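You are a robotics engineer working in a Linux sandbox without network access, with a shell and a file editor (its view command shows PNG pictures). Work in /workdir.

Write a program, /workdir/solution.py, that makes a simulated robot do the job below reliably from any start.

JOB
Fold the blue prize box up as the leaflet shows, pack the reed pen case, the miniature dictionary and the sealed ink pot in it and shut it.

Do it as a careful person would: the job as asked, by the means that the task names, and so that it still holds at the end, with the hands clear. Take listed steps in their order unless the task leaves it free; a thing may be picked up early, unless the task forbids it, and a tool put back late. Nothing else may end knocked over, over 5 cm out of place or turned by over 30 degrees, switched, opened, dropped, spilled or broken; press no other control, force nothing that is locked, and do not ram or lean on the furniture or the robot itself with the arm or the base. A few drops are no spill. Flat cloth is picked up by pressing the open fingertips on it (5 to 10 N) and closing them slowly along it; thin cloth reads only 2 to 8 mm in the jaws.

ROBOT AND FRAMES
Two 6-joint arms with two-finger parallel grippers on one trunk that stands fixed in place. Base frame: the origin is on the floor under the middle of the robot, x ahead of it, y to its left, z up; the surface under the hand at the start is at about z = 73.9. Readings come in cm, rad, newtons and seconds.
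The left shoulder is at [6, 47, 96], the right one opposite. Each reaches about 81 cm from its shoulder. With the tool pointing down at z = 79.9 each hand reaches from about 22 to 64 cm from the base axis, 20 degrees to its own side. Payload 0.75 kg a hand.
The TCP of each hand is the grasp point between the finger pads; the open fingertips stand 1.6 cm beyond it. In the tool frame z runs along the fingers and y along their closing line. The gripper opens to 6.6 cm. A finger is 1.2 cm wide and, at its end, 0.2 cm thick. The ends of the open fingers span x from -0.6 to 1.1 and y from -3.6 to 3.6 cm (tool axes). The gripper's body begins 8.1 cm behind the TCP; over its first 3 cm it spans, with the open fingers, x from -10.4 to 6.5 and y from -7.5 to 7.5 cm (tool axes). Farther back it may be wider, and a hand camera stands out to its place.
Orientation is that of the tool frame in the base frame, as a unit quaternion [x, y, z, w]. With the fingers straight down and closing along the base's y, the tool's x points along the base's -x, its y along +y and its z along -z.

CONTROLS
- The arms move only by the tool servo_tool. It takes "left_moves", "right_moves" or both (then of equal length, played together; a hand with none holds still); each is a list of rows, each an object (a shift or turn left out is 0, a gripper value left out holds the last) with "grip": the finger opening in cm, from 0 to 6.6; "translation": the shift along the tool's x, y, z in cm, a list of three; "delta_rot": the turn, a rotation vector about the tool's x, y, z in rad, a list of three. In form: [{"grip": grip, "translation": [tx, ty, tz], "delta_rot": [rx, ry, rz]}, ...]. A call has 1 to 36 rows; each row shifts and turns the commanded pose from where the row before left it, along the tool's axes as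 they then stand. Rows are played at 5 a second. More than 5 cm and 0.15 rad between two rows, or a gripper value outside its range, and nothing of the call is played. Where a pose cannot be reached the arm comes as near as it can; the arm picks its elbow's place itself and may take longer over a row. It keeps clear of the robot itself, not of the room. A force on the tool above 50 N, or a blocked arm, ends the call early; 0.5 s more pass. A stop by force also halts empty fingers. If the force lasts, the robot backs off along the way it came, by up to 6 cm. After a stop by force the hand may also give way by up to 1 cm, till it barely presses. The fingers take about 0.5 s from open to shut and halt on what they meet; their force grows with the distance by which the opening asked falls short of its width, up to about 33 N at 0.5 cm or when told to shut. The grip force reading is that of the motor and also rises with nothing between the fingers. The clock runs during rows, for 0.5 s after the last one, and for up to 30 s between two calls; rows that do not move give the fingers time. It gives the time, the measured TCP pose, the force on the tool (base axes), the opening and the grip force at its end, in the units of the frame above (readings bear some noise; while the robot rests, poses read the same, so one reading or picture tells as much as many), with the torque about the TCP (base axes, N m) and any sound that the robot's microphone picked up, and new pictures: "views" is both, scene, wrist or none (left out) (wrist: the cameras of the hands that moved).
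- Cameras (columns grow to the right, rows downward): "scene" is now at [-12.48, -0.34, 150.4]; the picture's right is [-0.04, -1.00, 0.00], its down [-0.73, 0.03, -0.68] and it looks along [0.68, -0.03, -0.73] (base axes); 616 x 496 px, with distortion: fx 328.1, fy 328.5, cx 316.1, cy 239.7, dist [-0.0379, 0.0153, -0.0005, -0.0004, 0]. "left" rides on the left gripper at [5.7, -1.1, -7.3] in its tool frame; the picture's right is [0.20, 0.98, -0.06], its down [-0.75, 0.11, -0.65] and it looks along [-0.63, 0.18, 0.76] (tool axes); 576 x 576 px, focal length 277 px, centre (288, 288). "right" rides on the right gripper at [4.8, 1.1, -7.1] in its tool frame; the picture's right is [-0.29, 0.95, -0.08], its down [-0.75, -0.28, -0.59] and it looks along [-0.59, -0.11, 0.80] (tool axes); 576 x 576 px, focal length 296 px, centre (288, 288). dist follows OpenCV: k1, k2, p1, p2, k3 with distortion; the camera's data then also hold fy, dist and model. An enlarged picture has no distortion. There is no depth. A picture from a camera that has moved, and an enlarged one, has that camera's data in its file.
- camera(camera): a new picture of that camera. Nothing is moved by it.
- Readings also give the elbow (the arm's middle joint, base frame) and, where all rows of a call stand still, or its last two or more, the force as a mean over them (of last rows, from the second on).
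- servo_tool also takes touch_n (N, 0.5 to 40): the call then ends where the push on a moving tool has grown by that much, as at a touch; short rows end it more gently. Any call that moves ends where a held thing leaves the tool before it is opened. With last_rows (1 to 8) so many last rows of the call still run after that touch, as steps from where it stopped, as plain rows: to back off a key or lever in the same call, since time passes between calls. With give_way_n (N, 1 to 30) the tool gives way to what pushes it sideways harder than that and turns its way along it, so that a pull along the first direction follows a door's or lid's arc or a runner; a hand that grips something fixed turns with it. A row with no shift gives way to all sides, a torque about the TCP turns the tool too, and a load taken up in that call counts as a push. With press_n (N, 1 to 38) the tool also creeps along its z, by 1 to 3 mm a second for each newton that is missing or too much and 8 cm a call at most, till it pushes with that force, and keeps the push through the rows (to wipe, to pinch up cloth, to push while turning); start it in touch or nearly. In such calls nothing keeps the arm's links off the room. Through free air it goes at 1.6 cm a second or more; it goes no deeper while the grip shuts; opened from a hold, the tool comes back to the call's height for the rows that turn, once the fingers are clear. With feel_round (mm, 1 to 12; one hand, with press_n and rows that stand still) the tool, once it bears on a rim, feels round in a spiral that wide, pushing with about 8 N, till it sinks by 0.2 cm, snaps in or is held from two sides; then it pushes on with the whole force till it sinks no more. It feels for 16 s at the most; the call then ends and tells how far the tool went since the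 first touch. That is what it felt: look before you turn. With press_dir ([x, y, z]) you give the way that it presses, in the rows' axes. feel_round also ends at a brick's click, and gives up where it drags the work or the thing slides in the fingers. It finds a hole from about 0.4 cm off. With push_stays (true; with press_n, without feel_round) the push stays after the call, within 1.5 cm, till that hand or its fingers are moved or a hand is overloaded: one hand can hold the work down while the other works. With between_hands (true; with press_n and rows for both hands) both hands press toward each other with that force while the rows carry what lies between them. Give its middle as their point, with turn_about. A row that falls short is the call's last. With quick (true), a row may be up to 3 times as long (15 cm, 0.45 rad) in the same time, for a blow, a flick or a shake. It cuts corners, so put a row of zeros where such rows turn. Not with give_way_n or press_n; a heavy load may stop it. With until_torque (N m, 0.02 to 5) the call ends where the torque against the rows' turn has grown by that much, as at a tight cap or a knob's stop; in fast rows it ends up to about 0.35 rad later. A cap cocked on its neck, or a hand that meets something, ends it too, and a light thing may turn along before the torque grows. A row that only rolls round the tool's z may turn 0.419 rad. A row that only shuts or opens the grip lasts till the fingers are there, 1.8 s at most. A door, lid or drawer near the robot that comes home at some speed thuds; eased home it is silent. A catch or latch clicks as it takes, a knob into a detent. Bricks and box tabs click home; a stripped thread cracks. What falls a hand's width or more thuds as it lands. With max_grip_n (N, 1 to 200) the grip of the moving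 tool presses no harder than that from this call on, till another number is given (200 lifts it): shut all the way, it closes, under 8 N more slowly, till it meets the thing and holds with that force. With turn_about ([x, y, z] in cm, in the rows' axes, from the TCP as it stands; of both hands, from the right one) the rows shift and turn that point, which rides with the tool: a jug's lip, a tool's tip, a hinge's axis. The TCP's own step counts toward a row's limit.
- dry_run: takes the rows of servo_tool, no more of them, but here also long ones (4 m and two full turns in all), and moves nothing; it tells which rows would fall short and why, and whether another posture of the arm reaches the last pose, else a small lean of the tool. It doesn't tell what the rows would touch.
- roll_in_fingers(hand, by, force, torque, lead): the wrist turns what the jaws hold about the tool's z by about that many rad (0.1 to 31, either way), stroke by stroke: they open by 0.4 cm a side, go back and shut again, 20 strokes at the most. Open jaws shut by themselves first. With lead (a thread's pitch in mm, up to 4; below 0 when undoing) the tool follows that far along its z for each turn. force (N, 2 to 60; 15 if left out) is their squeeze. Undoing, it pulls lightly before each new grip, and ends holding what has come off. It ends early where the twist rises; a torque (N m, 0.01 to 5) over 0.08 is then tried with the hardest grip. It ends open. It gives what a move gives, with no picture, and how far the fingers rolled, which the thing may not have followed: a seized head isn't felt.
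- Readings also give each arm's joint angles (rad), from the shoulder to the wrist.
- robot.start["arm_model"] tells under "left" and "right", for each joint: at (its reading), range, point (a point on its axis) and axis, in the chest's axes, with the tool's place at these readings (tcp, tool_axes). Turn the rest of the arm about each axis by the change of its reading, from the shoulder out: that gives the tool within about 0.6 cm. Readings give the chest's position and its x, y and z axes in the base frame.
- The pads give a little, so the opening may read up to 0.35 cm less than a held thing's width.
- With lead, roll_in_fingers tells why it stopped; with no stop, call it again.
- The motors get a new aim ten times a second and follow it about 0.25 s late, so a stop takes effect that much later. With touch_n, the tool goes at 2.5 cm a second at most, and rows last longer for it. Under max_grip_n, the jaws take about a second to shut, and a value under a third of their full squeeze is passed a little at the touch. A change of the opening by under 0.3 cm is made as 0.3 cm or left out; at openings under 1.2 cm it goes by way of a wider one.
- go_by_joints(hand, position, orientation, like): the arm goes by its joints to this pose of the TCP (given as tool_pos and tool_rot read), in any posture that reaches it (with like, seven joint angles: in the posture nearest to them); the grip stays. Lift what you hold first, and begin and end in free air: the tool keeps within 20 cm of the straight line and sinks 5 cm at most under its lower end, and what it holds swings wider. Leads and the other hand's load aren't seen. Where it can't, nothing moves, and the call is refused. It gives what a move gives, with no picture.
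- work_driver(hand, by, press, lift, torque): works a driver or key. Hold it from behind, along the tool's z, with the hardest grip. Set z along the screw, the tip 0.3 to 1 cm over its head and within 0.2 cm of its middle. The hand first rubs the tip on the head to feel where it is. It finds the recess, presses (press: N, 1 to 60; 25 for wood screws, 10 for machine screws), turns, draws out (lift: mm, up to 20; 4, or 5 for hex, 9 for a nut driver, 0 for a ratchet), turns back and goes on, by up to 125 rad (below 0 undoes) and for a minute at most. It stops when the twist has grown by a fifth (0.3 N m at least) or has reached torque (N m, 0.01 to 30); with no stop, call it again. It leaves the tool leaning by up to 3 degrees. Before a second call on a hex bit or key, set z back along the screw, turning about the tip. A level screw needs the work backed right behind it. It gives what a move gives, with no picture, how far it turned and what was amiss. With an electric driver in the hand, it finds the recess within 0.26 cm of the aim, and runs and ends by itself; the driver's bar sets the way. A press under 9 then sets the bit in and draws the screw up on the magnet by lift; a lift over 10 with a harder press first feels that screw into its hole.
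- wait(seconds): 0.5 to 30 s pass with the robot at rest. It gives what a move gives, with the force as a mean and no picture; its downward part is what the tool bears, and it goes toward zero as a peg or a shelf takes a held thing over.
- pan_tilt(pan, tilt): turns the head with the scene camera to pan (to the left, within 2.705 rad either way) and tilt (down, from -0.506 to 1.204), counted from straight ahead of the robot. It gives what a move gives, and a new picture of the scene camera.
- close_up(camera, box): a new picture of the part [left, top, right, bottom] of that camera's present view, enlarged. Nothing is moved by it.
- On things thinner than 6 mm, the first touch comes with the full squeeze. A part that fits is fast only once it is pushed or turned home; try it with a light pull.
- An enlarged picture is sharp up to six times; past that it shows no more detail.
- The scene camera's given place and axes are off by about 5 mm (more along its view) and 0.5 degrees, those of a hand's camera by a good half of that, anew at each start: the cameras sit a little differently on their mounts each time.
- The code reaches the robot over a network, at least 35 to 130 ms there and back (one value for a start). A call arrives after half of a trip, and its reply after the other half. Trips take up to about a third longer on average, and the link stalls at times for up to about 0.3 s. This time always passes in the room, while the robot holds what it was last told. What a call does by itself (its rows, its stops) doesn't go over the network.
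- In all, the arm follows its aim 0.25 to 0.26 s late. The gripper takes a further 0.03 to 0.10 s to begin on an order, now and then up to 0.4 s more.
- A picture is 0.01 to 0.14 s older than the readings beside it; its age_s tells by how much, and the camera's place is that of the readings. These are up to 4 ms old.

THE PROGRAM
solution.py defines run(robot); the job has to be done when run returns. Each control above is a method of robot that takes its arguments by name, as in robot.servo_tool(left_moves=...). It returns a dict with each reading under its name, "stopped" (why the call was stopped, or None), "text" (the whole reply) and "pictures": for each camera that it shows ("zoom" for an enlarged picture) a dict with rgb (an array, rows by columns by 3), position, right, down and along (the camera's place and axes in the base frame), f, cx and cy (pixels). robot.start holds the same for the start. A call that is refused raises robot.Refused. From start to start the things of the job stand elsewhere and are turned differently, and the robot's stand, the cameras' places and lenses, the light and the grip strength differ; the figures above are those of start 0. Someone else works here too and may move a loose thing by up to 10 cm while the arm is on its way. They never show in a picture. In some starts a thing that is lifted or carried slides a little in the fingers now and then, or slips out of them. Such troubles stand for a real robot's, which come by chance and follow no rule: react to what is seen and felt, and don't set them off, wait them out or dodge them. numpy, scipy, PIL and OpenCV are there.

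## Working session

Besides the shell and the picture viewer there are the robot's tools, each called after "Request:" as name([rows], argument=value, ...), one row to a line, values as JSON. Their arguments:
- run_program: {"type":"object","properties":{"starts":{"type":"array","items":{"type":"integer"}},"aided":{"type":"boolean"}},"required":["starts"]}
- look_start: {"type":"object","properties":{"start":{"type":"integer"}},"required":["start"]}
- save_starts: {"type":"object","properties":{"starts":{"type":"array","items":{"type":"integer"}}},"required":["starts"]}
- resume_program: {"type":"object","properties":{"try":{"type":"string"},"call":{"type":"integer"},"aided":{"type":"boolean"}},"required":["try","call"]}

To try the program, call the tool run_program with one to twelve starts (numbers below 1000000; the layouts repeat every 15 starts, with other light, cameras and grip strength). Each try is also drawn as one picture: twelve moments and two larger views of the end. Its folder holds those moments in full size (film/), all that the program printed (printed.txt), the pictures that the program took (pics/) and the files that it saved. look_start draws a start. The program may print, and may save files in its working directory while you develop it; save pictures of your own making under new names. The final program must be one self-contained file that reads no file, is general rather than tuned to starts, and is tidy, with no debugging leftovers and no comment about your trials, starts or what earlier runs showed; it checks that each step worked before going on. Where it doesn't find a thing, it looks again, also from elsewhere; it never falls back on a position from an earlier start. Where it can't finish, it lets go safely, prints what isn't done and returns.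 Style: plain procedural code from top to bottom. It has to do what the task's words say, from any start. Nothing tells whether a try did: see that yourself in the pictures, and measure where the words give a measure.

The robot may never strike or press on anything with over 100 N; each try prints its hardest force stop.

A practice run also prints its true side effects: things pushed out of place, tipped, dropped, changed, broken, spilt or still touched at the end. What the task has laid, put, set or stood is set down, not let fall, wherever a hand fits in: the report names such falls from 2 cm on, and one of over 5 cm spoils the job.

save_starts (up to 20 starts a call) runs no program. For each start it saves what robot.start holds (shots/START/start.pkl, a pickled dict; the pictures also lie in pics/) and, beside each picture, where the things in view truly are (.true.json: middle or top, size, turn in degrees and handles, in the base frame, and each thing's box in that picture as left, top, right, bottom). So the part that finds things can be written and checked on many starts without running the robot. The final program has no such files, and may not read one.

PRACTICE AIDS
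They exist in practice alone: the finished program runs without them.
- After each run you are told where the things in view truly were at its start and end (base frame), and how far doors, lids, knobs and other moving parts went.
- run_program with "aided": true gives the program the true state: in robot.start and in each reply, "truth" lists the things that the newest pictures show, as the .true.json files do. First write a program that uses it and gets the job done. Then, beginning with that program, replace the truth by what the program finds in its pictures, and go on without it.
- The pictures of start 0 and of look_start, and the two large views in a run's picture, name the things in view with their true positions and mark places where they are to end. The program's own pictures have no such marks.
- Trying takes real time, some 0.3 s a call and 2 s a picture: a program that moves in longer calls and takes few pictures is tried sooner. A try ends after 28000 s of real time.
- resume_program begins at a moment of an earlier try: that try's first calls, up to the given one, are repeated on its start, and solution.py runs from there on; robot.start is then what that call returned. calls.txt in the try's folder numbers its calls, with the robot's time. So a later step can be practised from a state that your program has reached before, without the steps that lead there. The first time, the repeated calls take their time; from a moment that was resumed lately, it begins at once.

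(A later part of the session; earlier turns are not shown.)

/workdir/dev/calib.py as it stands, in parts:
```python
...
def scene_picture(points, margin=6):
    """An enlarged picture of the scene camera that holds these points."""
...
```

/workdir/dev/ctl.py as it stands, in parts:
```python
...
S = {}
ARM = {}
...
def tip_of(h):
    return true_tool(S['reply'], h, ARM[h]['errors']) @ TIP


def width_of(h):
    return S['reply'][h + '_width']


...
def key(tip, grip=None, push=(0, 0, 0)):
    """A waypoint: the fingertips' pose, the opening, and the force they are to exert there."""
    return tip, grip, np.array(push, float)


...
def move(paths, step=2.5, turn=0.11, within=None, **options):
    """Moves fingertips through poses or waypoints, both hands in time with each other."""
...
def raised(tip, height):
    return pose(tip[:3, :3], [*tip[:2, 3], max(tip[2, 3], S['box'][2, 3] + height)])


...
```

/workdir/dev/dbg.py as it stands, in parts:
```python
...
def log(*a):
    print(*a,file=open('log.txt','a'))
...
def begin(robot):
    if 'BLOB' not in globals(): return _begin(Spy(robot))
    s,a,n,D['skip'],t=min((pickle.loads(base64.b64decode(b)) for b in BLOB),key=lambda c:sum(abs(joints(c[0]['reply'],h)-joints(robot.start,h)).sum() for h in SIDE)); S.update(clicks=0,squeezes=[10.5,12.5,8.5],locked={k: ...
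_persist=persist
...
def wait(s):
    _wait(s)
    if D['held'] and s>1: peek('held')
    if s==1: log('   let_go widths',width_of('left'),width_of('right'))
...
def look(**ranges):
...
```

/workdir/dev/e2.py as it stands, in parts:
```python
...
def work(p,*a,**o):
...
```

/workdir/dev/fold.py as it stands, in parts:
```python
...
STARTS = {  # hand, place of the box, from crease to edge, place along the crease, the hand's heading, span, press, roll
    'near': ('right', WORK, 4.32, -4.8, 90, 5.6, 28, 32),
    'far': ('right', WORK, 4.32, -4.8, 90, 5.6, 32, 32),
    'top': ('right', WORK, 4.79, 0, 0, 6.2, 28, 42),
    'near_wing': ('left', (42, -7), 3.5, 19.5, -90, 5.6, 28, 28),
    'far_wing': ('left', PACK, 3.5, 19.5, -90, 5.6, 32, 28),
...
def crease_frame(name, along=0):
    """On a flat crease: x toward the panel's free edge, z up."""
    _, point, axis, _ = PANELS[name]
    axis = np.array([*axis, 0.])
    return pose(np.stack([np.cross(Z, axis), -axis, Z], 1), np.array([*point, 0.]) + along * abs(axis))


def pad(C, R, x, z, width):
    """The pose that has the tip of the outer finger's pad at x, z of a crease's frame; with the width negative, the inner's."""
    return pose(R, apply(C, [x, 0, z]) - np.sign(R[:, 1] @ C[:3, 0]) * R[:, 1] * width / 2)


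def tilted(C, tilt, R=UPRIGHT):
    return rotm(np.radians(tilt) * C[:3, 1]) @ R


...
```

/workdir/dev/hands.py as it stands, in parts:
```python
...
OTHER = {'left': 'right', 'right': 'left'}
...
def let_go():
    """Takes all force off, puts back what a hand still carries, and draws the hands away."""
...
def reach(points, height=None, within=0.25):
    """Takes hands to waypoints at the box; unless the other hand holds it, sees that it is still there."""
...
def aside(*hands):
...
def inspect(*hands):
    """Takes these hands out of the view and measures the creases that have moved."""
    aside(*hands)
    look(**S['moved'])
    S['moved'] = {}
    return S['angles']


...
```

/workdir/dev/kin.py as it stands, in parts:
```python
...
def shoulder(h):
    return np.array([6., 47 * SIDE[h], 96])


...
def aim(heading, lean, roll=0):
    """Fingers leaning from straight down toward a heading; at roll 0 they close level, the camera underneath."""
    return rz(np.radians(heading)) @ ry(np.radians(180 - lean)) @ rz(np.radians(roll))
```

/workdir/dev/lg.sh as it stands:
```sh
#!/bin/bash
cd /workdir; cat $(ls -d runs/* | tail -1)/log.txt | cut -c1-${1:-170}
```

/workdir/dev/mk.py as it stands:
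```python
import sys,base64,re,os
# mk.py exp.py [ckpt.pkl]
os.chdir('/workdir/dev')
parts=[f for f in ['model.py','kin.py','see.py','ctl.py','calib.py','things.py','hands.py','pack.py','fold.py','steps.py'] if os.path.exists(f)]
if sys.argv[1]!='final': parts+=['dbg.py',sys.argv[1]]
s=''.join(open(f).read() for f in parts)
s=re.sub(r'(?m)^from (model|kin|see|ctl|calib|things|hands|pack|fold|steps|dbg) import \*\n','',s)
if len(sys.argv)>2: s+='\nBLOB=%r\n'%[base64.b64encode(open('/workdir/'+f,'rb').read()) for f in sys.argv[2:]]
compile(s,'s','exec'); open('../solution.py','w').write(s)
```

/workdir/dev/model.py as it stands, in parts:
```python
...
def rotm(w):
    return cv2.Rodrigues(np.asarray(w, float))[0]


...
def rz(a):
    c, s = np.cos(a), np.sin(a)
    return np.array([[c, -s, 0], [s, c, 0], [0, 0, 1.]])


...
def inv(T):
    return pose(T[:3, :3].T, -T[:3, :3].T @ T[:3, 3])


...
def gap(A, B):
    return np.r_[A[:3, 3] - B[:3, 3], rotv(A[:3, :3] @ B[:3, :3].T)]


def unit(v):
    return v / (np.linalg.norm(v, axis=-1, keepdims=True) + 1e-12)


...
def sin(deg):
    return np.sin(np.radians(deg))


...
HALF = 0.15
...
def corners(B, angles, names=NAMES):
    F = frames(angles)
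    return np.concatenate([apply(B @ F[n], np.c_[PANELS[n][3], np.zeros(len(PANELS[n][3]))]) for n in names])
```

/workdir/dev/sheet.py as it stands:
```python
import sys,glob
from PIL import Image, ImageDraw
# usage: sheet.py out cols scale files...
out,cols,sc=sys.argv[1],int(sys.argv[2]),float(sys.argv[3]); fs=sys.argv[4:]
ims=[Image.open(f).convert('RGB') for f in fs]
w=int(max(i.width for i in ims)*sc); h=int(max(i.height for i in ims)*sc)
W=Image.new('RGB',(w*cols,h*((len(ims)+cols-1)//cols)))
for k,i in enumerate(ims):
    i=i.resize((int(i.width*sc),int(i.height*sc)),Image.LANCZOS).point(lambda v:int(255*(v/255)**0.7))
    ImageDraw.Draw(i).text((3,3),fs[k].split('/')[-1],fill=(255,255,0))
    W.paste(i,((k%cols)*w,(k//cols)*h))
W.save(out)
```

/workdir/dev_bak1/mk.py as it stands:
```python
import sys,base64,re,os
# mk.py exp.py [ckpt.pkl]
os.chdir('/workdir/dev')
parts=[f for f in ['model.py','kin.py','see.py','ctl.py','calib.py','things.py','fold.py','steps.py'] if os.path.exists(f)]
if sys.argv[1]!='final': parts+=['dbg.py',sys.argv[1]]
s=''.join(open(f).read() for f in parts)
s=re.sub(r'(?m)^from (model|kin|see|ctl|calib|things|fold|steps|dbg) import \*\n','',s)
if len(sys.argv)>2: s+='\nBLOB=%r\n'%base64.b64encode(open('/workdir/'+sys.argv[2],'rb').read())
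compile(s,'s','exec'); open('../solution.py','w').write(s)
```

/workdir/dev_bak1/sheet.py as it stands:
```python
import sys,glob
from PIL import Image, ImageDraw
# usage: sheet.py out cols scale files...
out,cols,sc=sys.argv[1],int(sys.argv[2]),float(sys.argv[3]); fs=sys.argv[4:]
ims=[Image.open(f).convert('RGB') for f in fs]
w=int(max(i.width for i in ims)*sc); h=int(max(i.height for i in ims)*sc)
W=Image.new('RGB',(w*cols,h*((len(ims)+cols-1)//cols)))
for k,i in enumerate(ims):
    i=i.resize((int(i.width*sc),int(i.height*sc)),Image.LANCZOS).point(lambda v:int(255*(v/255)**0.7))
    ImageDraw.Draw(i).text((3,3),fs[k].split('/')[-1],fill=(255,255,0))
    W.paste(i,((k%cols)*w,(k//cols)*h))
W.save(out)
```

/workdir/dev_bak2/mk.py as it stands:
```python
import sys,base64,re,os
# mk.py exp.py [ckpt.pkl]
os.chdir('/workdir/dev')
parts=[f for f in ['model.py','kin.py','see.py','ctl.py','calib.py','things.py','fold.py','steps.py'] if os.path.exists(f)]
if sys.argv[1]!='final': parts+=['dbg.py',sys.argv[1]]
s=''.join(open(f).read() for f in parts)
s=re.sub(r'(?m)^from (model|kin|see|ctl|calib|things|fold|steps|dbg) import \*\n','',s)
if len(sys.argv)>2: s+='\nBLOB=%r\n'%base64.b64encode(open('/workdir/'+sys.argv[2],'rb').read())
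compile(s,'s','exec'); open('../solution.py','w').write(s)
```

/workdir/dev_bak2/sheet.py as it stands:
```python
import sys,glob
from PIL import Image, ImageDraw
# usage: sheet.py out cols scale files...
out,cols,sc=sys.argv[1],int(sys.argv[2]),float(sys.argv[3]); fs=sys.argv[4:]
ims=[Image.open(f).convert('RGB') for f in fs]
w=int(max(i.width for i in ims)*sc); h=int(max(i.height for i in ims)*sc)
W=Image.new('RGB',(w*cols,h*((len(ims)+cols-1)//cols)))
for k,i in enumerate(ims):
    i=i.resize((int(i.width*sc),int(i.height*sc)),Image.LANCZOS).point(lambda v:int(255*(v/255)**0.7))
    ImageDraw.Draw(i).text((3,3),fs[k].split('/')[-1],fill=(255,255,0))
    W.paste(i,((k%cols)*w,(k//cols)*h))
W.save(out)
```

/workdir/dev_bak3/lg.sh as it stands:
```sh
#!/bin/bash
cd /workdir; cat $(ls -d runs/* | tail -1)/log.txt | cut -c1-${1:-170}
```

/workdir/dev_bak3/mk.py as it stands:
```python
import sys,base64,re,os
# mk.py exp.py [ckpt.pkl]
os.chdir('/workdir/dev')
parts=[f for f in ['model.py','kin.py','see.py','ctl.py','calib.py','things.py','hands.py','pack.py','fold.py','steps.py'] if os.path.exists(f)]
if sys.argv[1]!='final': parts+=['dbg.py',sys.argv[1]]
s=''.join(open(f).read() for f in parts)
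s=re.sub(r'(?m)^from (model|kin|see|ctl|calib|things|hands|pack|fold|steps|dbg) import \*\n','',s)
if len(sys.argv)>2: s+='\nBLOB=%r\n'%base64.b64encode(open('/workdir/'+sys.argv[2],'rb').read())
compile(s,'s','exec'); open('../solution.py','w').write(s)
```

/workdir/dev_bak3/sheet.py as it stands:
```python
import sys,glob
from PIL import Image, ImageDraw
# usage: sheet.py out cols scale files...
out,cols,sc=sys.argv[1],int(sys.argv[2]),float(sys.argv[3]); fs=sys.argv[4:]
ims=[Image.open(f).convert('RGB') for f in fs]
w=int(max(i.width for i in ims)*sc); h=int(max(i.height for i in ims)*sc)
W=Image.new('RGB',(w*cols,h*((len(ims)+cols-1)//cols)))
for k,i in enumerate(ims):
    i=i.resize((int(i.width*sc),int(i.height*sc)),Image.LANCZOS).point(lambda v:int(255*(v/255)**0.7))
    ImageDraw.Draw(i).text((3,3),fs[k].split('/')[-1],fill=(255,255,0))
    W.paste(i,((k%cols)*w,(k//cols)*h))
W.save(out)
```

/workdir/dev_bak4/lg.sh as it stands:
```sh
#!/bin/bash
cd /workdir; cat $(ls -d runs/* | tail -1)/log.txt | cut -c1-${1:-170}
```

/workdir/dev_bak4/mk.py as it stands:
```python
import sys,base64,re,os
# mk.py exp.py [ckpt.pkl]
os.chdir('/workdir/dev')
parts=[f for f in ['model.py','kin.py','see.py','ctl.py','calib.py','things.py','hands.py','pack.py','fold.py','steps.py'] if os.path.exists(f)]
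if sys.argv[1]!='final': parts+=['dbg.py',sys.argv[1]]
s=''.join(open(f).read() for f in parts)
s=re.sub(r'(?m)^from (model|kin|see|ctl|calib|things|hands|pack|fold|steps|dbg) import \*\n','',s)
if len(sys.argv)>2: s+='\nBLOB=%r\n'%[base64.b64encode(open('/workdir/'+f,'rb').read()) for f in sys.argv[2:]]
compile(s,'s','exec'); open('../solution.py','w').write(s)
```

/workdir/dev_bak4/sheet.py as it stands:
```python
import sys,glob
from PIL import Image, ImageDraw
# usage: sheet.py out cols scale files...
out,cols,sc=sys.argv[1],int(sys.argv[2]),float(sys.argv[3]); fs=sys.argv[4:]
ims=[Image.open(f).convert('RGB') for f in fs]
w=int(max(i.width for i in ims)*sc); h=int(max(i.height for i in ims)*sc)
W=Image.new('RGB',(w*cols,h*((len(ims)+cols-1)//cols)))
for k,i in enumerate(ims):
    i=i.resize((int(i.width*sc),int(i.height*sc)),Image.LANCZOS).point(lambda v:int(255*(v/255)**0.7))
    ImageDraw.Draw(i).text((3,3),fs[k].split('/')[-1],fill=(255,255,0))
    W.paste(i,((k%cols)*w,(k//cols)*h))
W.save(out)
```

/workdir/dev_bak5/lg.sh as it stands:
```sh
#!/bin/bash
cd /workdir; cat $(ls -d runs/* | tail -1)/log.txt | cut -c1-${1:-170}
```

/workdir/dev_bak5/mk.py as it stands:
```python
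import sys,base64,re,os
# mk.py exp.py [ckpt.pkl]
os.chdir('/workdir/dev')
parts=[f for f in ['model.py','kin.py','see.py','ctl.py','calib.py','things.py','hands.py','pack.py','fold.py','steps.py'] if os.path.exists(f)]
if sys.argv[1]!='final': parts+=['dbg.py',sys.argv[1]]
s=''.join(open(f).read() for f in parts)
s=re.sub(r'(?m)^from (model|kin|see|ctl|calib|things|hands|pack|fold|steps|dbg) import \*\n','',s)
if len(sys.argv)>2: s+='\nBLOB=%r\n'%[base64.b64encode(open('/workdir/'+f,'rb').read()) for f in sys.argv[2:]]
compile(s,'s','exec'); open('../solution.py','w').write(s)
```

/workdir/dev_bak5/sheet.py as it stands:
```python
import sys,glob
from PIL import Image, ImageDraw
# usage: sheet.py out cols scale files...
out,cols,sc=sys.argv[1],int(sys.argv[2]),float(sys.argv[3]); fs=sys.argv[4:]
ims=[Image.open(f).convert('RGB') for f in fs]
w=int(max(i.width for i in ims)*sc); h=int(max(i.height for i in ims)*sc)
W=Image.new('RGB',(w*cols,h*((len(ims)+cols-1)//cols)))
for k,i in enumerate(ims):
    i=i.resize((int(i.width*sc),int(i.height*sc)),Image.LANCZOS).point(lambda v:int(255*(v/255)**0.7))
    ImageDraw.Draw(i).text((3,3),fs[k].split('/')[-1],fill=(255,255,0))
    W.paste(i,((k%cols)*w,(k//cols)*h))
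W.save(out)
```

```bash
cd /workdir && dev/lg.sh
```

```text
== 10 start_fold far #142 t223 real 98
   look #144 d0.0 s0.85 (40.0 -9.1 0.5) near=20  
   look #149 d0.0 s0.86 (40.0 -9.1 0.5)   
#151 None tilt 6.0/5.2 goal [ 9.96 -4.8   0.17] at [10.25 -4.86  0.08] F [8.9, 5.8, 39.9] M [-0.19, -1.07, -0.15] w 5.48 0.1 far 0.0 [39.2, -9.8]
#154 None tilt 5.0/4.5 goal [ 9.96 -4.8   0.11] at [10.16 -4.83  0.04] F [12.7, 8.7, 22.8] M [-0.06, -0.59, -0.02] w 5.62 0.8 far 0.0 [39.2, -9.8]
#157 None tilt 4.0/3.6 goal [ 9.96 -4.8   0.06] at [10.15 -4.85  0.  ] F [12.7, 9.1, 22.6] M [-0.03, -0.64, -0.04] w 5.65 0.8 far 0.0 [39.2, -9.8]
#160 None tilt 3.0/2.8 goal [ 9.97 -4.8   0.01] at [10.12 -4.86 -0.02] F [16.6, 11.1, 21.9] M [-0.09, 0.4, 0.03] w 5.65 1.2 far 0.0 [39.2, -9.8]
#163 10.5 tilt 3.0/2.6 goal [ 9.97 -4.8   0.01] at [10.02 -4.87 -0.02] F [15.1, 8.3, 23.8] M [0.05, 0.69, 0.03] w 5.5 11.3 far 0.3 [39.2, -9.8]
#166 10.5 tilt 2.0/2.1 goal [ 9.97 -4.8   0.11] at [10.01 -4.88  0.01] F [16.8, 11.0, 21.6] M [-0.04, 0.68, 0.05] w 5.5 10.7 far 1.0 [39.2, -9.8]
#169 10.5 tilt -1.0/-0.8 goal [ 9.97 -4.8   0.25] at [10.02 -4.89  0.16] F [19.1, 12.5, 19.6] M [0.02, 0.63, 0.06] w 5.48 10.7 far 4.8 [39.2, -9.8]
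#172 10.5 tilt -4.0/-3.8 goal [ 9.96 -4.8   0.39] at [ 9.9  -4.99  0.33] F [18.8, 12.9, 19.5] M [0.02, 0.58, -0.02] w 5.4 9.2 far 8.1 [39.1, -9.8]
#175 10.5 tilt -7.0/-6.7 goal [ 9.95 -4.8   0.53] at [ 9.85 -5.01  0.46] F [19.6, 14.0, 20.7] M [0.06, 0.62, -0.07] w 5.38 8.4 far 12.1 [39.1, -9.8]
#178 10.5 tilt -10.0/-8.1 goal [ 9.93 -4.8   0.67] at [ 8.77 -5.05  0.38] F [1.0, 3.3, 25.4] M [0.31, 0.25, -0.02] w 3.22 0.0 far 0.0 [38.9, -9.8]
#181 10.5 tilt -13.0/-10.4 goal [ 9.9  -4.8   0.81] at [ 8.59 -5.05  0.42] F [2.8, 7.5, 26.3] M [0.04, 0.47, -0.01] w 2.87 0.1 far 0.0 [38.9, -9.8]
   look #186 d0.4 s0.88 (39.8 -9.1 -0.8)   
   FAILED start_fold far
== 10 start_fold far #186 t263 real 132
   look #188 d0.0 s0.83 (39.8 -9.1 -0.8)   
   look #190 d0.0 s0.86 (39.8 -9.1 -0.8)   
#192 None tilt 6.0/5.6 goal [ 9.96 -4.8   0.17] at [10.03 -4.95  0.11] F [6.0, 3.6, 39.6] M [-0.29, -0.91, -0.12] w 5.44 0.1 far -0.0 [38.8, -9.8]
#195 None tilt 5.0/4.7 goal [ 9.96 -4.8   0.11] at [ 9.95 -4.95  0.02] F [10.9, 7.5, 21.2] M [-0.12, -0.55, 0.05] w 5.56 0.2 far -0.0 [38.8, -9.8]
#198 None tilt 4.0/3.7 goal [ 9.96 -4.8   0.06] at [ 9.94 -4.95 -0.02] F [10.8, 7.9, 21.4] M [-0.06, -0.53, -0.04] w 5.58 0.0 far -0.0 [38.8, -9.8]
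#201 None tilt 3.0/2.9 goal [ 9.97 -4.8   0.01] at [ 9.9  -4.96 -0.04] F [13.7, 7.8, 22.1] M [-0.06, 0.54, -0.03] w 5.58 0.1 far 0.0 [38.8, -9.8]
#204 12.5 tilt 3.0/2.9 goal [ 9.97 -4.8   0.01] at [ 9.89 -4.96 -0.04] F [6.5, 4.0, 21.1] M [0.18, 0.12, 0.02] w 5.52 10.4 far 0.0 [38.8, -9.8]
#207 12.5 tilt 2.0/2.3 goal [ 9.97 -4.8   0.11] at [ 9.89 -4.97 -0.01] F [13.0, 9.0, 21.7] M [0.05, 0.71, 0.06] w 5.51 10.9 far 0.8 [38.8, -9.8]
#210 12.5 tilt -1.0/-1.1 goal [ 9.97 -4.8   0.25] at [ 9.88 -4.98  0.16] F [16.6, 10.9, 19.2] M [0.04, 0.62, 0.02] w 5.5 11.5 far 5.2 [38.8, -9.8]
#213 12.5 tilt -4.0/-3.4 goal [ 9.96 -4.8   0.39] at [ 9.86 -5.    0.29] F [18.2, 12.6, 17.4] M [0.12, 0.56, -0.02] w 5.48 11.3 far 8.4 [38.8, -9.8]
#216 12 tilt -7.0/-6.2 goal [ 9.95 -4.8   0.53] at [ 9.66 -5.17  0.42] F [12.2, 8.0, 17.1] M [0.31, 0.28, -0.13] w 5.3 11.6 far 9.9 [38.6, -9.8]
#219 12 tilt -10.0/-8.0 goal [ 9.93 -4.8   0.67] at [ 8.55 -5.12  0.36] F [-0.3, 4.5, 24.1] M [0.24, 0.27, 0.04] w 3.06 1.1 far 0.0 [38.6, -9.8]
#222 12 tilt -13.0/-10.7 goal [ 9.9  -4.8   0.81] at [ 8.51 -5.12  0.45] F [3.0, 6.8, 25.5] M [0.04, 0.5, -0.09] w 2.99 0.1 far 0.0 [38.6, -9.8]
   look #227 d0.5 s0.86 (39.4 -9.2 -2.1)   
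   FAILED start_fold far
   failed #228  [38.5, -9.9] -3.0 
```

```bash
cd /workdir && ls runs/082_start60/w_* | tr '\n' ' '; python3 dev/sheet.py /tmp/a.png 4 0.55 runs/082_start60/w_{165,171,174,177,206,212,215,218}.png
```

```text
runs/082_start60/w_152.png runs/082_start60/w_155.png runs/082_start60/w_158.png runs/082_start60/w_161.png runs/082_start60/w_164.png runs/082_start60/w_167.png runs/082_start60/w_170.png runs/082_start60/w_173.png runs/082_start60/w_176.png runs/082_start60/w_179.png runs/082_start60/w_182.png runs/082_start60/w_193.png runs/082_start60/w_196.png runs/082_start60/w_199.png runs/082_start60/w_202.png runs/082_start60/w_205.png runs/082_start60/w_208.png runs/082_start60/w_211.png runs/082_start60/w_214.png runs/082_start60/w_217.png runs/082_start60/w_220.png runs/082_start60/w_223.png Traceback (most recent call last):
  File "/workdir/dev/sheet.py", line 5, in <module>
    ims=[Image.open(f).convert('RGB') for f in fs]
         ~~~~~~~~~~^^^
    fp = builtins.open(filename, "rb")
FileNotFoundError: [Errno 2] No such file or directory: 'runs/082_start60/w_165.png'
```

View /tmp/a.png

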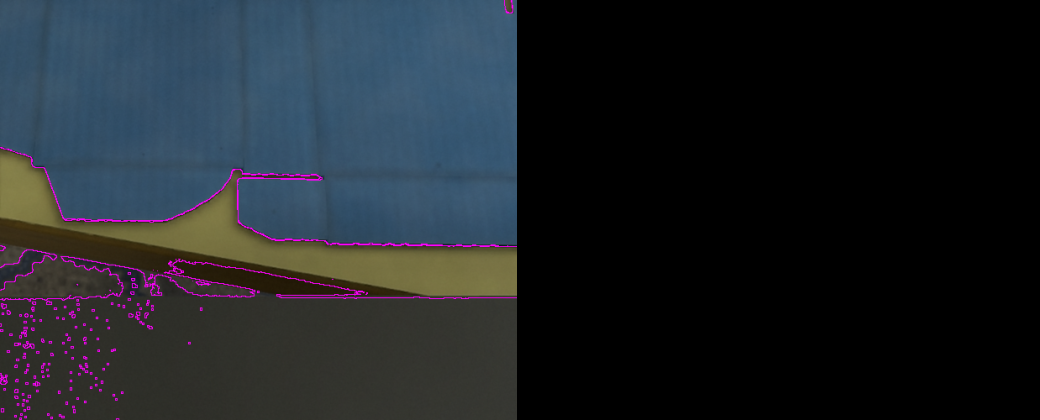

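```bash
cd /workdir && rm -f /tmp/a.png && python3 dev/sheet.py /tmp/a.png 4 0.5 runs/082_start60/w_{164,170,173,176,205,211,214,217}.png && ls -la /tmp/a.png
```

```text
-rw-r--r-- 1 agent agent 753136 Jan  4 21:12 /tmp/a.png
```

View /tmp/a.png

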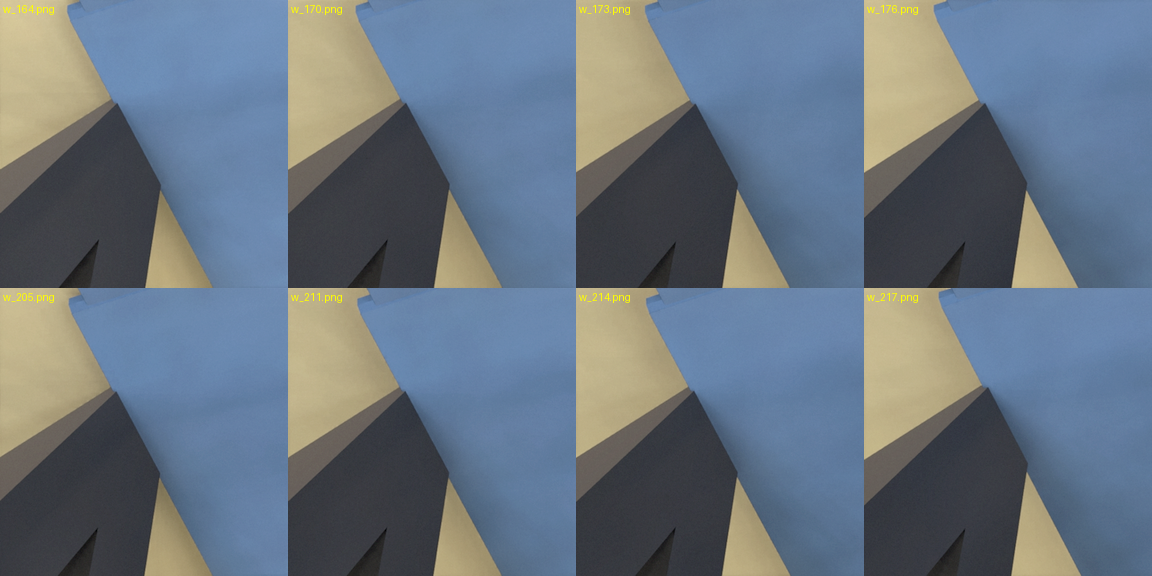

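```bash
cd /workdir && cat > dev/e3.py <<'E'
def bench(name,sq=10.5,side=0,lean=0,press=None,last=-10,step=3,along=None,yaw=0):
    h, place, length, al, heading, span, p0, roll = STARTS[name]; press=press or p0
    C = crease_frame(name, al if along is None else along)
    rad=unit(((S['box']@C)[:3,3]-shoulder(h))*[1,1,0])
    def at(tilt, z, grip, force, out=0):
        return key(pad(C, tilted(C, tilt, rz(np.radians(yaw))@rotm(np.radians(lean)*C[:3,0])@aim(heading, 0)), length - span - 0.1 + out, z+.55*abs(sin(lean)), 0.2 - span), grip, force*(side/press*rad-Z))
    _persist(slide_box, place, 2.5)
    aside(OTHER[h])
    reach({h: at(6, 1.5, 6.6, 0, 0.5 * span - 2.6)}, within=0.15); B=S['box'].copy()
    landing = [at(6, z, 6.6, force, 0.5 * span - 2.6) for z, force in ((0.85, 0), (0.5, 2))]
    work({h: landing + [at(6, 0.45, span, force) for force in (2, 2, 2, 10, 20, press)]}, 0.3)
    for tilt in range(5, -2, -1):
        work({h: [at(tilt, max(0.1 * tilt - 0.15, HALF), span, press)]})
        if (S['box'] @ C)[:3, 1] @ S['reply'][h + '_ft_torque'] > 0.1 and tilt < 5: break
    w0=width_of(h)
    work({h: [at(tilt, HALF, 3, press)] * 2}, max_grip_n=sq); w1=width_of(h)
    work({h: [at(a, 0.2, 3, press) for a in range(last, tilt, step)][::-1]}, max_grip_n=sq)
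    p=(inv(S['box'])@tip_of(h))[:3,3]-(inv(S['box'])@ARM[h]['goal'])[:3,3]; F=S['reply'][h+'_wrist_force']; o=''
    for i in range(5):
        scene_picture(corners(S['box'],S['angles']),14); o+=' %s/%.2f'%(S['robot'].fresh.get(name,{}).get('now'),width_of(h))
        if width_of(h)<4.4: break
        S['reply']=S['robot'].wait(seconds=1)
    move({h: [key(tip_of(h), 3, -press * k * Z) for k in (0.7, 0.4)] + [key(tip_of(h), min(width_of(h) + 0.4, 6.6))] * 2})
    move({h: [raised(tip_of(h), 4)]}, 0.7, max_grip_n=200)
    inspect(h); d=gap(S['box'],B); return 'tilt %d w %.2f %.2f e%s F%s |%s | rest %s moved %.1f %.1f %.1f'%(tilt,w0,w1,p.round(1),F,o,S['robot'].truth[name]['now'],d[0],d[1],np.degrees(d[5]))
def run(robot):
    begin(robot)
    for a in TRIALS:
        try: log('BENCH',a,bench(NAME,**a))
        except RuntimeError as e: log('BENCH',a,e); let_go(); look()
        if S['robot'].truth[NAME]['now']>4: break
NAME='far'
TRIALS=[{},dict(side=5),dict(side=10),dict(lean=6),dict(lean=-6),dict(sq=7),dict(sq=7,side=6),dict(sq=14,side=6),dict(press=24,side=4),dict(step=7)]
E
python3 dev/mk.py e3.py runs/078_start{60,72}/ck_09_*.pkl
```

```text
(no output)
```

Request:
resume_program(try="078_start60", call=142, aided=true)

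```text
start 60: the simulator could not run this start; take another
```

```bash
cd /workdir && dev/lg.sh | grep BENCH
```

```text
(no output)
```

Request:
resume_program(try="078_start72", call=134, aided=true)

```text
start 72: the program ran to its end; ended at 416 s after 118 calls; force stops 0; side effects: none; picture: runs/084_start72/film.png
truly, at the start (base frame, cm): blue prize box middle [43.8, -19.6, 74.0], turned -2.0 degrees; reed pen case middle [56.4, 27.9, 74.9], turned -46.0 degrees; blue prize box inside top [43.8, -19.5, 74.1], turned -2.0 degrees; miniature dictionary middle [46.6, -39.7, 75.0], turned -80.0 degrees; sealed ink pot middle [36.0, -38.6, 75.4], turned -124.0 degrees; blue prize box left lid wing middle [34.7, -1.8, 74.0], turned to 0.0 degrees (shut 90.0, open 0.0); blue prize box lid flap middle [44.8, 5.3, 74.0], turned to 0.0 degrees (shut 90.0, open 0.0); blue prize box lid middle [44.5, -2.5, 74.0], turned to -0.0 degrees (shut 90.0, open 0.0); blue prize box left back ear middle [33.4, -10.4, 74.0], turned to 0.0 degrees (shut 90.0, open 0.0); blue prize box left front ear middle [32.6, -28.2, 74.0], turned to -0.0 degrees (shut 90.0, open 0.0); blue prize box back wall middle [44.2, -10.8, 74.0], turned to -0.0 degrees (shut 90.0, open 0.0); blue prize box inner wall middle [43.2, -33.4, 74.0], turned to 0.0 degrees (shut 90.0, open 0.0); blue prize box wall top middle [43.3, -30.9, 74.0], turned to -0.0 degrees (shut 90.0, open 0.0); blue prize box front wall middle [43.4, -28.4, 74.0], turned to -0.0 degrees (shut 90.0, open 0.0); blue prize box right lid wing middle [54.3, -2.7, 74.0], turned to 0.0 degrees (shut 90.0, open 0.0); blue prize box left side middle [33.0, -19.2, 74.0], turned to 0.0 degrees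 (shut 90.0, open 0.0)
truly, at the end (base frame, cm): blue prize box middle [37.3, -8.8, 74.0], turned -8.0 degrees; reed pen case middle [56.4, 27.9, 74.9], turned -46.0 degrees; blue prize box inside top [37.3, -8.7, 74.1], turned -8.0 degrees; miniature dictionary middle [46.8, -44.2, 75.0], turned -90.0 degrees; sealed ink pot middle [36.8, -42.0, 75.4], turned -180.0 degrees; blue prize box inner wall middle [35.4, -22.5, 74.0], turned to -0.0 degrees (shut 90.0, open 0.0); blue prize box wall top middle [35.8, -20.0, 74.0], turned to -0.0 degrees (shut 90.0, open 0.0); blue prize box front wall middle [36.1, -17.6, 74.0], turned to 0.0 degrees (shut 90.0, open 0.0); blue prize box left front ear middle [25.5, -16.4, 74.6], turned to -0.0 degrees (shut 90.0, open 0.0); blue prize box right front ear middle [46.8, -19.2, 74.2], turned to 0.0 degrees (shut 90.0, open 0.0); blue prize box left side middle [26.6, -7.4, 74.6], turned to 17.0 degrees (shut 90.0, open 0.0); blue prize box right side middle [48.0, -10.3, 74.2], turned to 5.7 degrees (shut 90.0, open 0.0); blue prize box back wall middle [38.4, -0.1, 74.0], turned to -0.0 degrees (shut 90.0, open 0.0); blue prize box left back ear middle [27.8, 1.3, 74.6], turned to 0.0 degrees (shut 90.0, open 0.0); blue prize box right back ear middle [49.1, -1.6, 74.2], turned to 0.0 degrees (shut 90.0, open 0.0); leaflet middle [71.4, -18.8, 87.1], turned -94.0 degrees
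truly, parts that move: blue prize box left lid wing turns from 90 (shut) to 0 (open) degrees: 0 at the start, 0 to 0 on the way, 0 at the end; blue prize box lid flap turns from 90 (shut) to 0 (open) degrees: 0 at the start, 0 to 0 on the way, -0 at the end; blue prize box lid turns from 90 (shut) to 0 (open) degrees: -0 at the start, -0 to -0 on the way, 0 at the end; blue prize box left back ear turns from 90 (shut) to 0 (open) degrees: 0 at the start, 0 to 0 on the way, 0 at the end; blue prize box left front ear turns from 90 (shut) to 0 (open) degrees: -0 at the start, -0 to -0 on the way, -0 at the end; blue prize box back wall turns from 90 (shut) to 0 (open) degrees: -0 at the start, -0 to -0 on the way, -0 at the end; blue prize box inner wall turns from 90 (shut) to 0 (open) degrees: 0 at the start, 0 to 0 on the way, -0 at the end; blue prize box wall top turns from 90 (shut) to 0 (open) degrees: -0 at the start, -0 to -0 on the way, -0 at the end
```

```bash
cd /workdir; ls -dt runs/* | head -3; dev/lg.sh | grep BENCH
```

```text
runs/084_start72
runs/082_start60
runs/081_start65
BENCH {} tilt 3 w 5.62 5.57 e[-1.4 -0.4 -0.3] F[0.2, 3.7, 22.2] | 0.1/3.07 | rest 0.1 moved -0.6 -0.0 -1.6
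BENCH {'side': 5} tilt 3 w 5.64 5.42 e[-0.6 -0.  -0.1] F[-5.2, 0.9, 19.2] | 0.1/3.96 | rest 0.1 moved -0.2 0.0 -0.4
BENCH {'side': 10} tilt 4 w 5.78 5.35 e[-0.5  0.3 -0.2] F[-5.2, -1.5, 22.6] | 0.0/3.29 | rest 0.0 moved -0.1 0.0 -0.2
BENCH {'lean': 6} tilt 3 w 5.64 5.59 e[-1.3 -0.6 -0.3] F[5.4, 7.5, 24.8] | 1.2/3.36 | rest 1.2 moved -0.6 -0.1 -2.4
BENCH {'lean': -6} tilt 3 w 5.57 5.54 e[-0.  -0.3 -0.1] F[16.7, 11.7, 17.9] | 15.4/5.33 15.4/5.33 15.4/5.33 15.4/5.33 15.4/5.33 | rest 2.9 moved -0.4 -0.0 -1.4
BENCH {'sq': 7} tilt 3 w 5.62 5.59 e[-0.2 -0.4 -0. ] F[17.3, 11.7, 19.4] | 18.5/5.45 18.5/5.45 18.5/5.45 18.4/5.45 18.4/5.45 | rest 5.7 moved -0.4 -0.0 -1.7
```

```bash
cd /workdir && grep -n "def aim" -A6 dev/*.py | head -12; grep -n "HAND_BLOCKS =" -A3 dev/*.py | head; cat > dev/e3.py <<'E'
def bench(name,sq=12.5,side=0,lean=0,press=None,lasts=(-1,-4,-6),along=-3):
    h, place, length, al, heading, span, p0, roll = STARTS[name]; press=press or p0
    C = crease_frame(name, along if lean else al)
    rad=unit(((S['box']@C)[:3,3]-shoulder(h))*[1,1,0])
    def at(tilt, z, grip, force, out=0):
        return key(pad(C, tilted(C, tilt, aim(heading, lean, 180*(lean>0))), length - span - 0.1 + out, z+.55*abs(sin(lean)), 0.2 - span), grip, force*(side/press*rad-Z))
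    tl=lambda:np.degrees(np.arcsin(tip_of(h)[2,1]))*-np.sign(tip_of(h)[:3,1]@(S['box']@C)[:3,0])
    _persist(slide_box, place, 3.5)
    aside(OTHER[h])
    reach({h: at(6, 1.5, 6.6, 0, 0.5 * span - 2.6)}, within=0.15); B=S['box'].copy()
    landing = [at(6, z, 6.6, force, 0.5 * span - 2.6) for z, force in ((0.85, 0), (0.5, 2))]
    work({h: landing + [at(6, 0.45, span, force) for force in (2, 2, 2, press/3, press/1.5, press)]}, 0.3); M=[]
    for tilt in range(5, -2, -1):
        work({h: [at(tilt, max(0.1 * tilt - 0.15, HALF), span, press)]})
        M.append((S['box'] @ C)[:3, 1] @ S['reply'][h + '_ft_torque'])
        if M[-1] > 0.1 and tilt < 5: break
    w0=width_of(h)
    work({h: [at(tilt, HALF, 3, press)] * 2}, max_grip_n=sq); w1=width_of(h); t0=tl(); o=''; t1=tilt
    for last in lasts:
        work({h: [at(a, 0.2, 3, press) for a in range(last, t1, 3)][::-1]}, max_grip_n=sq); t1=last
        scene_picture(corners(S['box'],S['angles']),14); o+=' %s(%.1f)/%.2f'%(S['robot'].fresh.get(name,{}).get('now'),(t0-tl())*(w1+.1)/length,width_of(h))
        if width_of(h)<4.4: break
    move({h: [key(tip_of(h), 3, -press * k * Z) for k in (0.7, 0.4)] + [key(tip_of(h), min(width_of(h) + 0.4, 6.6))] * 2})
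    move({h: [raised(tip_of(h), 4)]}, 0.7, max_grip_n=200)
    inspect(h); d=gap(S['box'],B); return 'M%s w %.2f %.2f |%s | rest %s moved %.1f %.1f %.1f'%(np.round(M,2),w0,w1,o,S['robot'].truth[name]['now'],d[0],d[1],np.degrees(d[5]))
def run(robot):
    begin(robot)
    for a in TRIALS:
        try: log('BENCH',a,bench(NAME,**a))
        except RuntimeError as e: log('BENCH',a,e); let_go(); look()
NAME='far'
TRIALS=[dict(sq=7),dict(lean=12),dict(lean=20),dict(lean=29),dict(lean=29,sq=20),dict(lean=29,sq=16,press=18),dict(lean=20,sq=20),{}]
E
python3 dev/mk.py e3.py runs/078_start{60,72}/ck_09_*.pkl
```

```text
dev/kin.py:80:def aim(heading, lean, roll=0):
dev/kin.py-81-    """Fingers leaning from straight down toward a heading; at roll 0 they close level, the camera underneath."""
dev/kin.py-82-    return rz(np.radians(heading)) @ ry(np.radians(180 - lean)) @ rz(np.radians(roll))
dev/kin.py-83-
dev/kin.py-84-
dev/calib.py:34:HAND_BLOCKS = ((-2.9, 3.3, -3.4, 3.4, -4.5, -8.1), (-3.3, 3.3, -7.6, 7.6, -8, -11), (3, 7.5, -3.2, 3.2, -6.4, -9.6),
dev/calib.py-35-               (-13.5, -3, -3.2, 3.2, -8.5, -14.5), (-3.3, 3.3, -3.3, 3.3, -11, -22))
dev/calib.py-36-
dev/calib.py-37-
```

Request:
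resume_program(try="078_start72", call=134, aided=true)

```text
start 72: the program ran to its end; ended at 456 s after 183 calls; force stops 0; side effects: none; picture: runs/085_start72/film.png
truly, at the start (base frame, cm): blue prize box middle [43.8, -19.6, 74.0], turned -2.0 degrees; reed pen case middle [56.4, 27.9, 74.9], turned -46.0 degrees; blue prize box inside top [43.8, -19.5, 74.1], turned -2.0 degrees; miniature dictionary middle [46.6, -39.7, 75.0], turned -80.0 degrees; sealed ink pot middle [36.0, -38.6, 75.4], turned -124.0 degrees; blue prize box left lid wing middle [34.7, -1.8, 74.0], turned to 0.0 degrees (shut 90.0, open 0.0); blue prize box lid flap middle [44.8, 5.3, 74.0], turned to 0.0 degrees (shut 90.0, open 0.0); blue prize box lid middle [44.5, -2.5, 74.0], turned to -0.0 degrees (shut 90.0, open 0.0); blue prize box left back ear middle [33.4, -10.4, 74.0], turned to 0.0 degrees (shut 90.0, open 0.0); blue prize box left front ear middle [32.6, -28.2, 74.0], turned to -0.0 degrees (shut 90.0, open 0.0); blue prize box back wall middle [44.2, -10.8, 74.0], turned to -0.0 degrees (shut 90.0, open 0.0); blue prize box inner wall middle [43.2, -33.4, 74.0], turned to 0.0 degrees (shut 90.0, open 0.0); blue prize box wall top middle [43.3, -30.9, 74.0], turned to -0.0 degrees (shut 90.0, open 0.0); blue prize box front wall middle [43.4, -28.4, 74.0], turned to -0.0 degrees (shut 90.0, open 0.0); blue prize box right lid wing middle [54.3, -2.7, 74.0], turned to 0.0 degrees (shut 90.0, open 0.0); blue prize box left side middle [33.0, -19.2, 74.0], turned to 0.0 degrees (shut 90.0, open 0.0)
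truly, at the end (base frame, cm): blue prize box middle [35.9, -8.2, 74.0], turned -8.0 degrees; reed pen case middle [56.4, 27.9, 74.9], turned -46.0 degrees; blue prize box inside top [35.9, -8.0, 74.1], turned -8.0 degrees; miniature dictionary middle [46.8, -44.2, 75.0], turned -90.0 degrees; sealed ink pot middle [36.8, -42.0, 75.4], turned -180.0 degrees; blue prize box lid flap middle [39.4, 16.5, 74.0], turned to -0.0 degrees (shut 90.0, open 0.0); blue prize box inner wall middle [33.9, -21.8, 74.0], turned to -0.0 degrees (shut 90.0, open 0.0); blue prize box wall top middle [34.3, -19.4, 74.0], turned to -0.0 degrees (shut 90.0, open 0.0); blue prize box lid middle [38.3, 8.8, 74.0], turned to 0.0 degrees (shut 90.0, open 0.0); blue prize box left lid wing middle [28.7, 10.4, 74.0], turned to 0.0 degrees (shut 90.0, open 0.0); blue prize box front wall middle [34.6, -16.9, 74.0], turned to 0.5 degrees (shut 90.0, open 0.0); blue prize box left front ear middle [24.0, -15.6, 74.6], turned to -0.1 degrees (shut 90.0, open 0.0); blue prize box right lid wing middle [48.1, 7.6, 74.0], turned to 0.0 degrees (shut 90.0, open 0.0); blue prize box right front ear middle [45.3, -18.7, 74.0], turned to 0.1 degrees (shut 90.0, open 0.0); blue prize box back wall middle [37.1, 0.5, 74.0], turned to -0.0 degrees (shut 90.0, open 0.0); blue prize box left back ear middle [26.5, 2.0, 74.6], turned to 0.0 degrees (shut 90.0, open 0.0)
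truly, parts that move: blue prize box left lid wing turns from 90 (shut) to 0 (open) degrees: 0 at the start, 0 to 0 on the way, 0 at the end; blue prize box lid flap turns from 90 (shut) to 0 (open) degrees: 0 at the start, 0 to 0 on the way, -0 at the end; blue prize box lid turns from 90 (shut) to 0 (open) degrees: -0 at the start, -0 to -0 on the way, 0 at the end; blue prize box left back ear turns from 90 (shut) to 0 (open) degrees: 0 at the start, 0 to 0 on the way, 0 at the end; blue prize box left front ear turns from 90 (shut) to 0 (open) degrees: -0 at the start, -0.1 to -0 on the way, -0.1 at the end; blue prize box back wall turns from 90 (shut) to 0 (open) degrees: -0 at the start, -0 to -0 on the way, -0 at the end; blue prize box inner wall turns from 90 (shut) to 0 (open) degrees: 0 at the start, 0 to 0 on the way, -0 at the end; blue prize box wall top turns from 90 (shut) to 0 (open) degrees: -0 at the start, -0 to -0 on the way, -0 at the end
```

```bash
cd /workdir && dev/lg.sh | grep -E 'BENCH|CHECK|stopped'
```

```text
BENCH {'sq': 7} M[-0.59 -0.54  0.41] w 5.66 5.64 | 5.1(5.0)/5.62 8.0(8.1)/5.57 10.5(10.7)/5.54 | rest -0.0 moved -0.5 -0.0 -1.4
BENCH {'lean': 12} M[-0.6  -0.6  -0.59  0.63] w 5.57 5.52 | 3.1(2.9)/5.50 6.8(6.6)/5.47 9.8(9.7)/5.45 | rest 0.3 moved -0.8 -0.0 -1.8
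BENCH {'lean': 20} M[-0.51 -0.58 -0.56  0.05  0.74] w 5.50 5.45 | 1.8(1.5)/5.45 5.6(5.3)/5.42 8.0(7.6)/5.42 | rest 0.7 moved -1.0 -0.0 -2.3
BENCH {'lean': 29} M[-0.55 -0.55  0.11] w 5.62 5.57 | 3.7(3.7)/5.47 6.1(6.9)/5.33 8.7(9.6)/5.30 | rest 0.3 moved -0.6 0.0 -2.1
BENCH {'lean': 29, 'sq': 20} M[-0.48 -0.57 -0.24  0.56] w 5.57 5.42 | 3.2(3.2)/5.40 7.6(7.5)/5.09 7.5(9.3)/4.56 | rest 0.4 moved -0.8 0.2 -2.3
BENCH {'lean': 29, 'sq': 16, 'press': 18} M[-0.23 -0.21  0.11] w 5.64 3.17 | -0.0(2.4)/3.07 | rest -0.0 moved -1.2 0.3 -2.8
BENCH {'lean': 20, 'sq': 20} M[-0.56 -0.6  -0.56  0.03  0.57] w 5.54 5.47 | 2.6(2.2)/5.45 5.9(5.5)/5.45 7.0(7.9)/5.16 | rest 7.0 moved -1.0 0.1 -2.5
BENCH {} M[-0.47 -0.47  0.37] w 5.62 5.57 | 4.9(4.8)/5.54 6.8(8.3)/5.33 0.2(9.5)/3.02 | rest 0.2 moved -0.4 0.1 -1.6
```

```bash
cd /workdir; cat runs/{065,068,078}_start*/log.txt | grep -oE "(FAILED|ERROR) [a-z_]+ ?[a-z_]*" | sort | uniq -c | sort -rn; sed -n 80,112p dev/model.py; for s in 66 70 61; do python3 dev/sm.py 078_start$s 7 8 | cut -c1-420 | head -5; done
```

```text
     35 FAILED roll_front 
     26 FAILED slide_box 
     20 FAILED start_fold far
     11 ERROR make_room pot
     10 ERROR slide_box 
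      7 ERROR make_room dictionary
      6 FAILED shut_lid 
      6 FAILED find_things case
      6 ERROR start_fold top
      3 FAILED fold_wall flap
      3 ERROR pack dictionary
      2 FAILED start_fold near
      2 FAILED fold_wall near_wing
      2 FAILED fold_ear near_be
      2 ERROR start_fold near
      2 ERROR fold_ear far_be
      1 FAILED pack pot
      1 ERROR shut_lid 
    return half + [(-u, v) for u, v in half[::-1]]


def make_panels():
    """name: (parent, point of the crease, direction of the crease, outline on the flat blank)"""
    panels = {
        'floor': (None, None, None, mirrored([(8.65, -6.65), (8.65, 6.65)])),
        'front': ('floor', (0, -6.65), (-1, 0), mirrored([(8.79, -10.97), (8.79, -6.65)])),
        'top': ('front', (0, -10.97), (-1, 0), mirrored([(8.39, -11.64), (8.39, -10.97)])),
        'inner': ('top', (0, -11.64), (-1, 0), mirrored([(8.07, -15.76), (8.39, -11.64)])),
        'back': ('floor', (0, 6.65), (1, 0), mirrored([(8.66, 6.65), (8.66, 10.95)])),
        'lid': ('back', (0, 10.95), (1, 0), mirrored([(8.3, 10.95), (8.3, 23.25)])),
        'flap': ('lid', (0, 23.25), (1, 0), mirrored([(7.77, 23.25), (6.56, 26.78)]))}
    for s, side in ((1, 'far'), (-1, 'near')):
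        for name, parent, point, axis, outline in (
                (side, 'floor', (s * 8.65, 0), (0, -s), [(8.65, -6.33), (12.97, -6.33), (12.97, 6.33), (8.65, 6.33)]),
                (side + '_fe', side, (0, -6.33), (-1, 0),
                 [(9.0, -11.92), (11.78, -11.92), (12.78, -9.93), (12.78, -6.33), (9.0, -6.33)]),
                (side + '_be', side, (0, 6.33), (1, 0),
                 [(9.0, 6.33), (12.78, 6.33), (12.78, 9.37), (11.78, 11.37), (9.0, 11.37)]),
                (side + '_wing', 'lid', (s * 8.22, 0), (0, -s),
                 [(8.22, 11.6), (9.0, 11.8), (9.72, 12.35), (10.7, 13.52), (11.72, 15.45), (11.72, 21.27), (8.22, 22.66)])):
            panels[name] = (parent, point, axis, [(s * u, v) for u, v in outline][::s])
    return panels


PANELS = make_panels()
NAMES = list(PANELS)
HINGES = NAMES[1:]


def prism(outline, low, high):
    """Planes (n, d) with n.p + d <= 0 inside; the two faces come first."""
##### 078_start66
7 slide_box #54 | [62 80s] stopped in row 19 (left hand): 50 N  | left goal [-0.2 23.15 0.26] at [-0.2 23.15 0.26] push [0. 0. 0.] F [1.1, -0.9, 8.0] w 6.6 0.0 | right goal [ -2.8 -14.48 0.47] at [ -2.8 -14.48 0.47] push [0. 0. 0.] F [-3.9, -3.0, 0.4] w 6.6 0.0 | let_go widths 6.6 6.6 | d0.5
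7 slide_box #67 | [73 101s] stopped in row 17 (left hand): 50 N  | left goal [ 0.13 23.49 0.25] at [ 0.13 23.49 0.25] push [0. 0. 0.] F [0.2, -0.7, 9.0] w 6.6 0.1 | right goal [ -2.84 -14.16 0.41] at [ -2.84 -14.16 0.41] push [0. 0. 0.] F [-4.2, -0.4, 3.0] w 6.57 0.2 | let_go widths 6.6 6.57
7 slide_box #78 | [84 121s] stopped in row 17 (left hand): 50 N  | left goal [ 0.03 23.56 0.26] at [ 0.03 23.56 0.26] push [0. 0. 0.] F [-0.5, -0.4, 7.6] w 6.6 0.0 | right goal [ -2.52 -14.33 0.55] at [ -2.52 -14.33 0.55] push [0. 0. 0.] F [-3.6, -2.4, 1.0] w 6.6 0.0 | let_go widths 6.6 6.6
7 slide_box #89 | [95 142s] stopped in row 16 (left hand): 50 N  | left goal [ 0.21 23.67 0.27] at [ 0.21 23.67 0.27] push [0. 0. 0.] F [-0.6, 0.6, 9.1] w 6.6 0.0 | right goal [ -1.88 -14.1 0.72] at [ -1.88 -14.1 0.72] push [0. 0. 0.] F [-4.9, -3.6, 0.3] w 6.6 0.0 | let_go widths 6.6 6.6
##### 078_start70
7 slide_box #83 | [90 127s] stopped in row 25 (right hand): 50 N  | left goal [-6. 27.43 0.65] at [-6. 27.43 0.65] push [0. 0. 0.] F [-6.2, 2.5, 1.2] w 6.58 0.0 | right goal [ -0.42 -10.64 0.21] at [ -0.42 -10.64 0.21] push [0. 0. 0.] F [1.0, 0.6, 6.7] w 6.58 0.0 | let_go widths 6.58 6.58 | d2.0
7 slide_box #95 | [104 151s] stopped in row 11 (right hand): 50 N  | left goal [-0.8 23.77 1.08] at [-0.8 23.77 1.08] push [0. 0. 0.] F [-7.8, 5.7, 1.3] w 6.58 0.0 | right goal [ -0.37 -13.64 0.25] at [ -0.37 -13.64 0.25] push [0. 0. 0.] F [1.0, 1.0, 7.7] w 6.6 0.1 | let_go widths 6.58 6.6
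7 slide_box #109 | d3.5 | FAILED slide_box
7 slide_box #120 | d0.9
##### 078_start61
7 slide_box #50 | CHECK 51 {'left far': -0.1} | d1.9 | FAILED slide_box
7 slide_box #62 | d1.7 | FAILED slide_box
7 slide_box #69 | d1.7 | FAILED slide_box
7 slide_box #76 | d0.9
```

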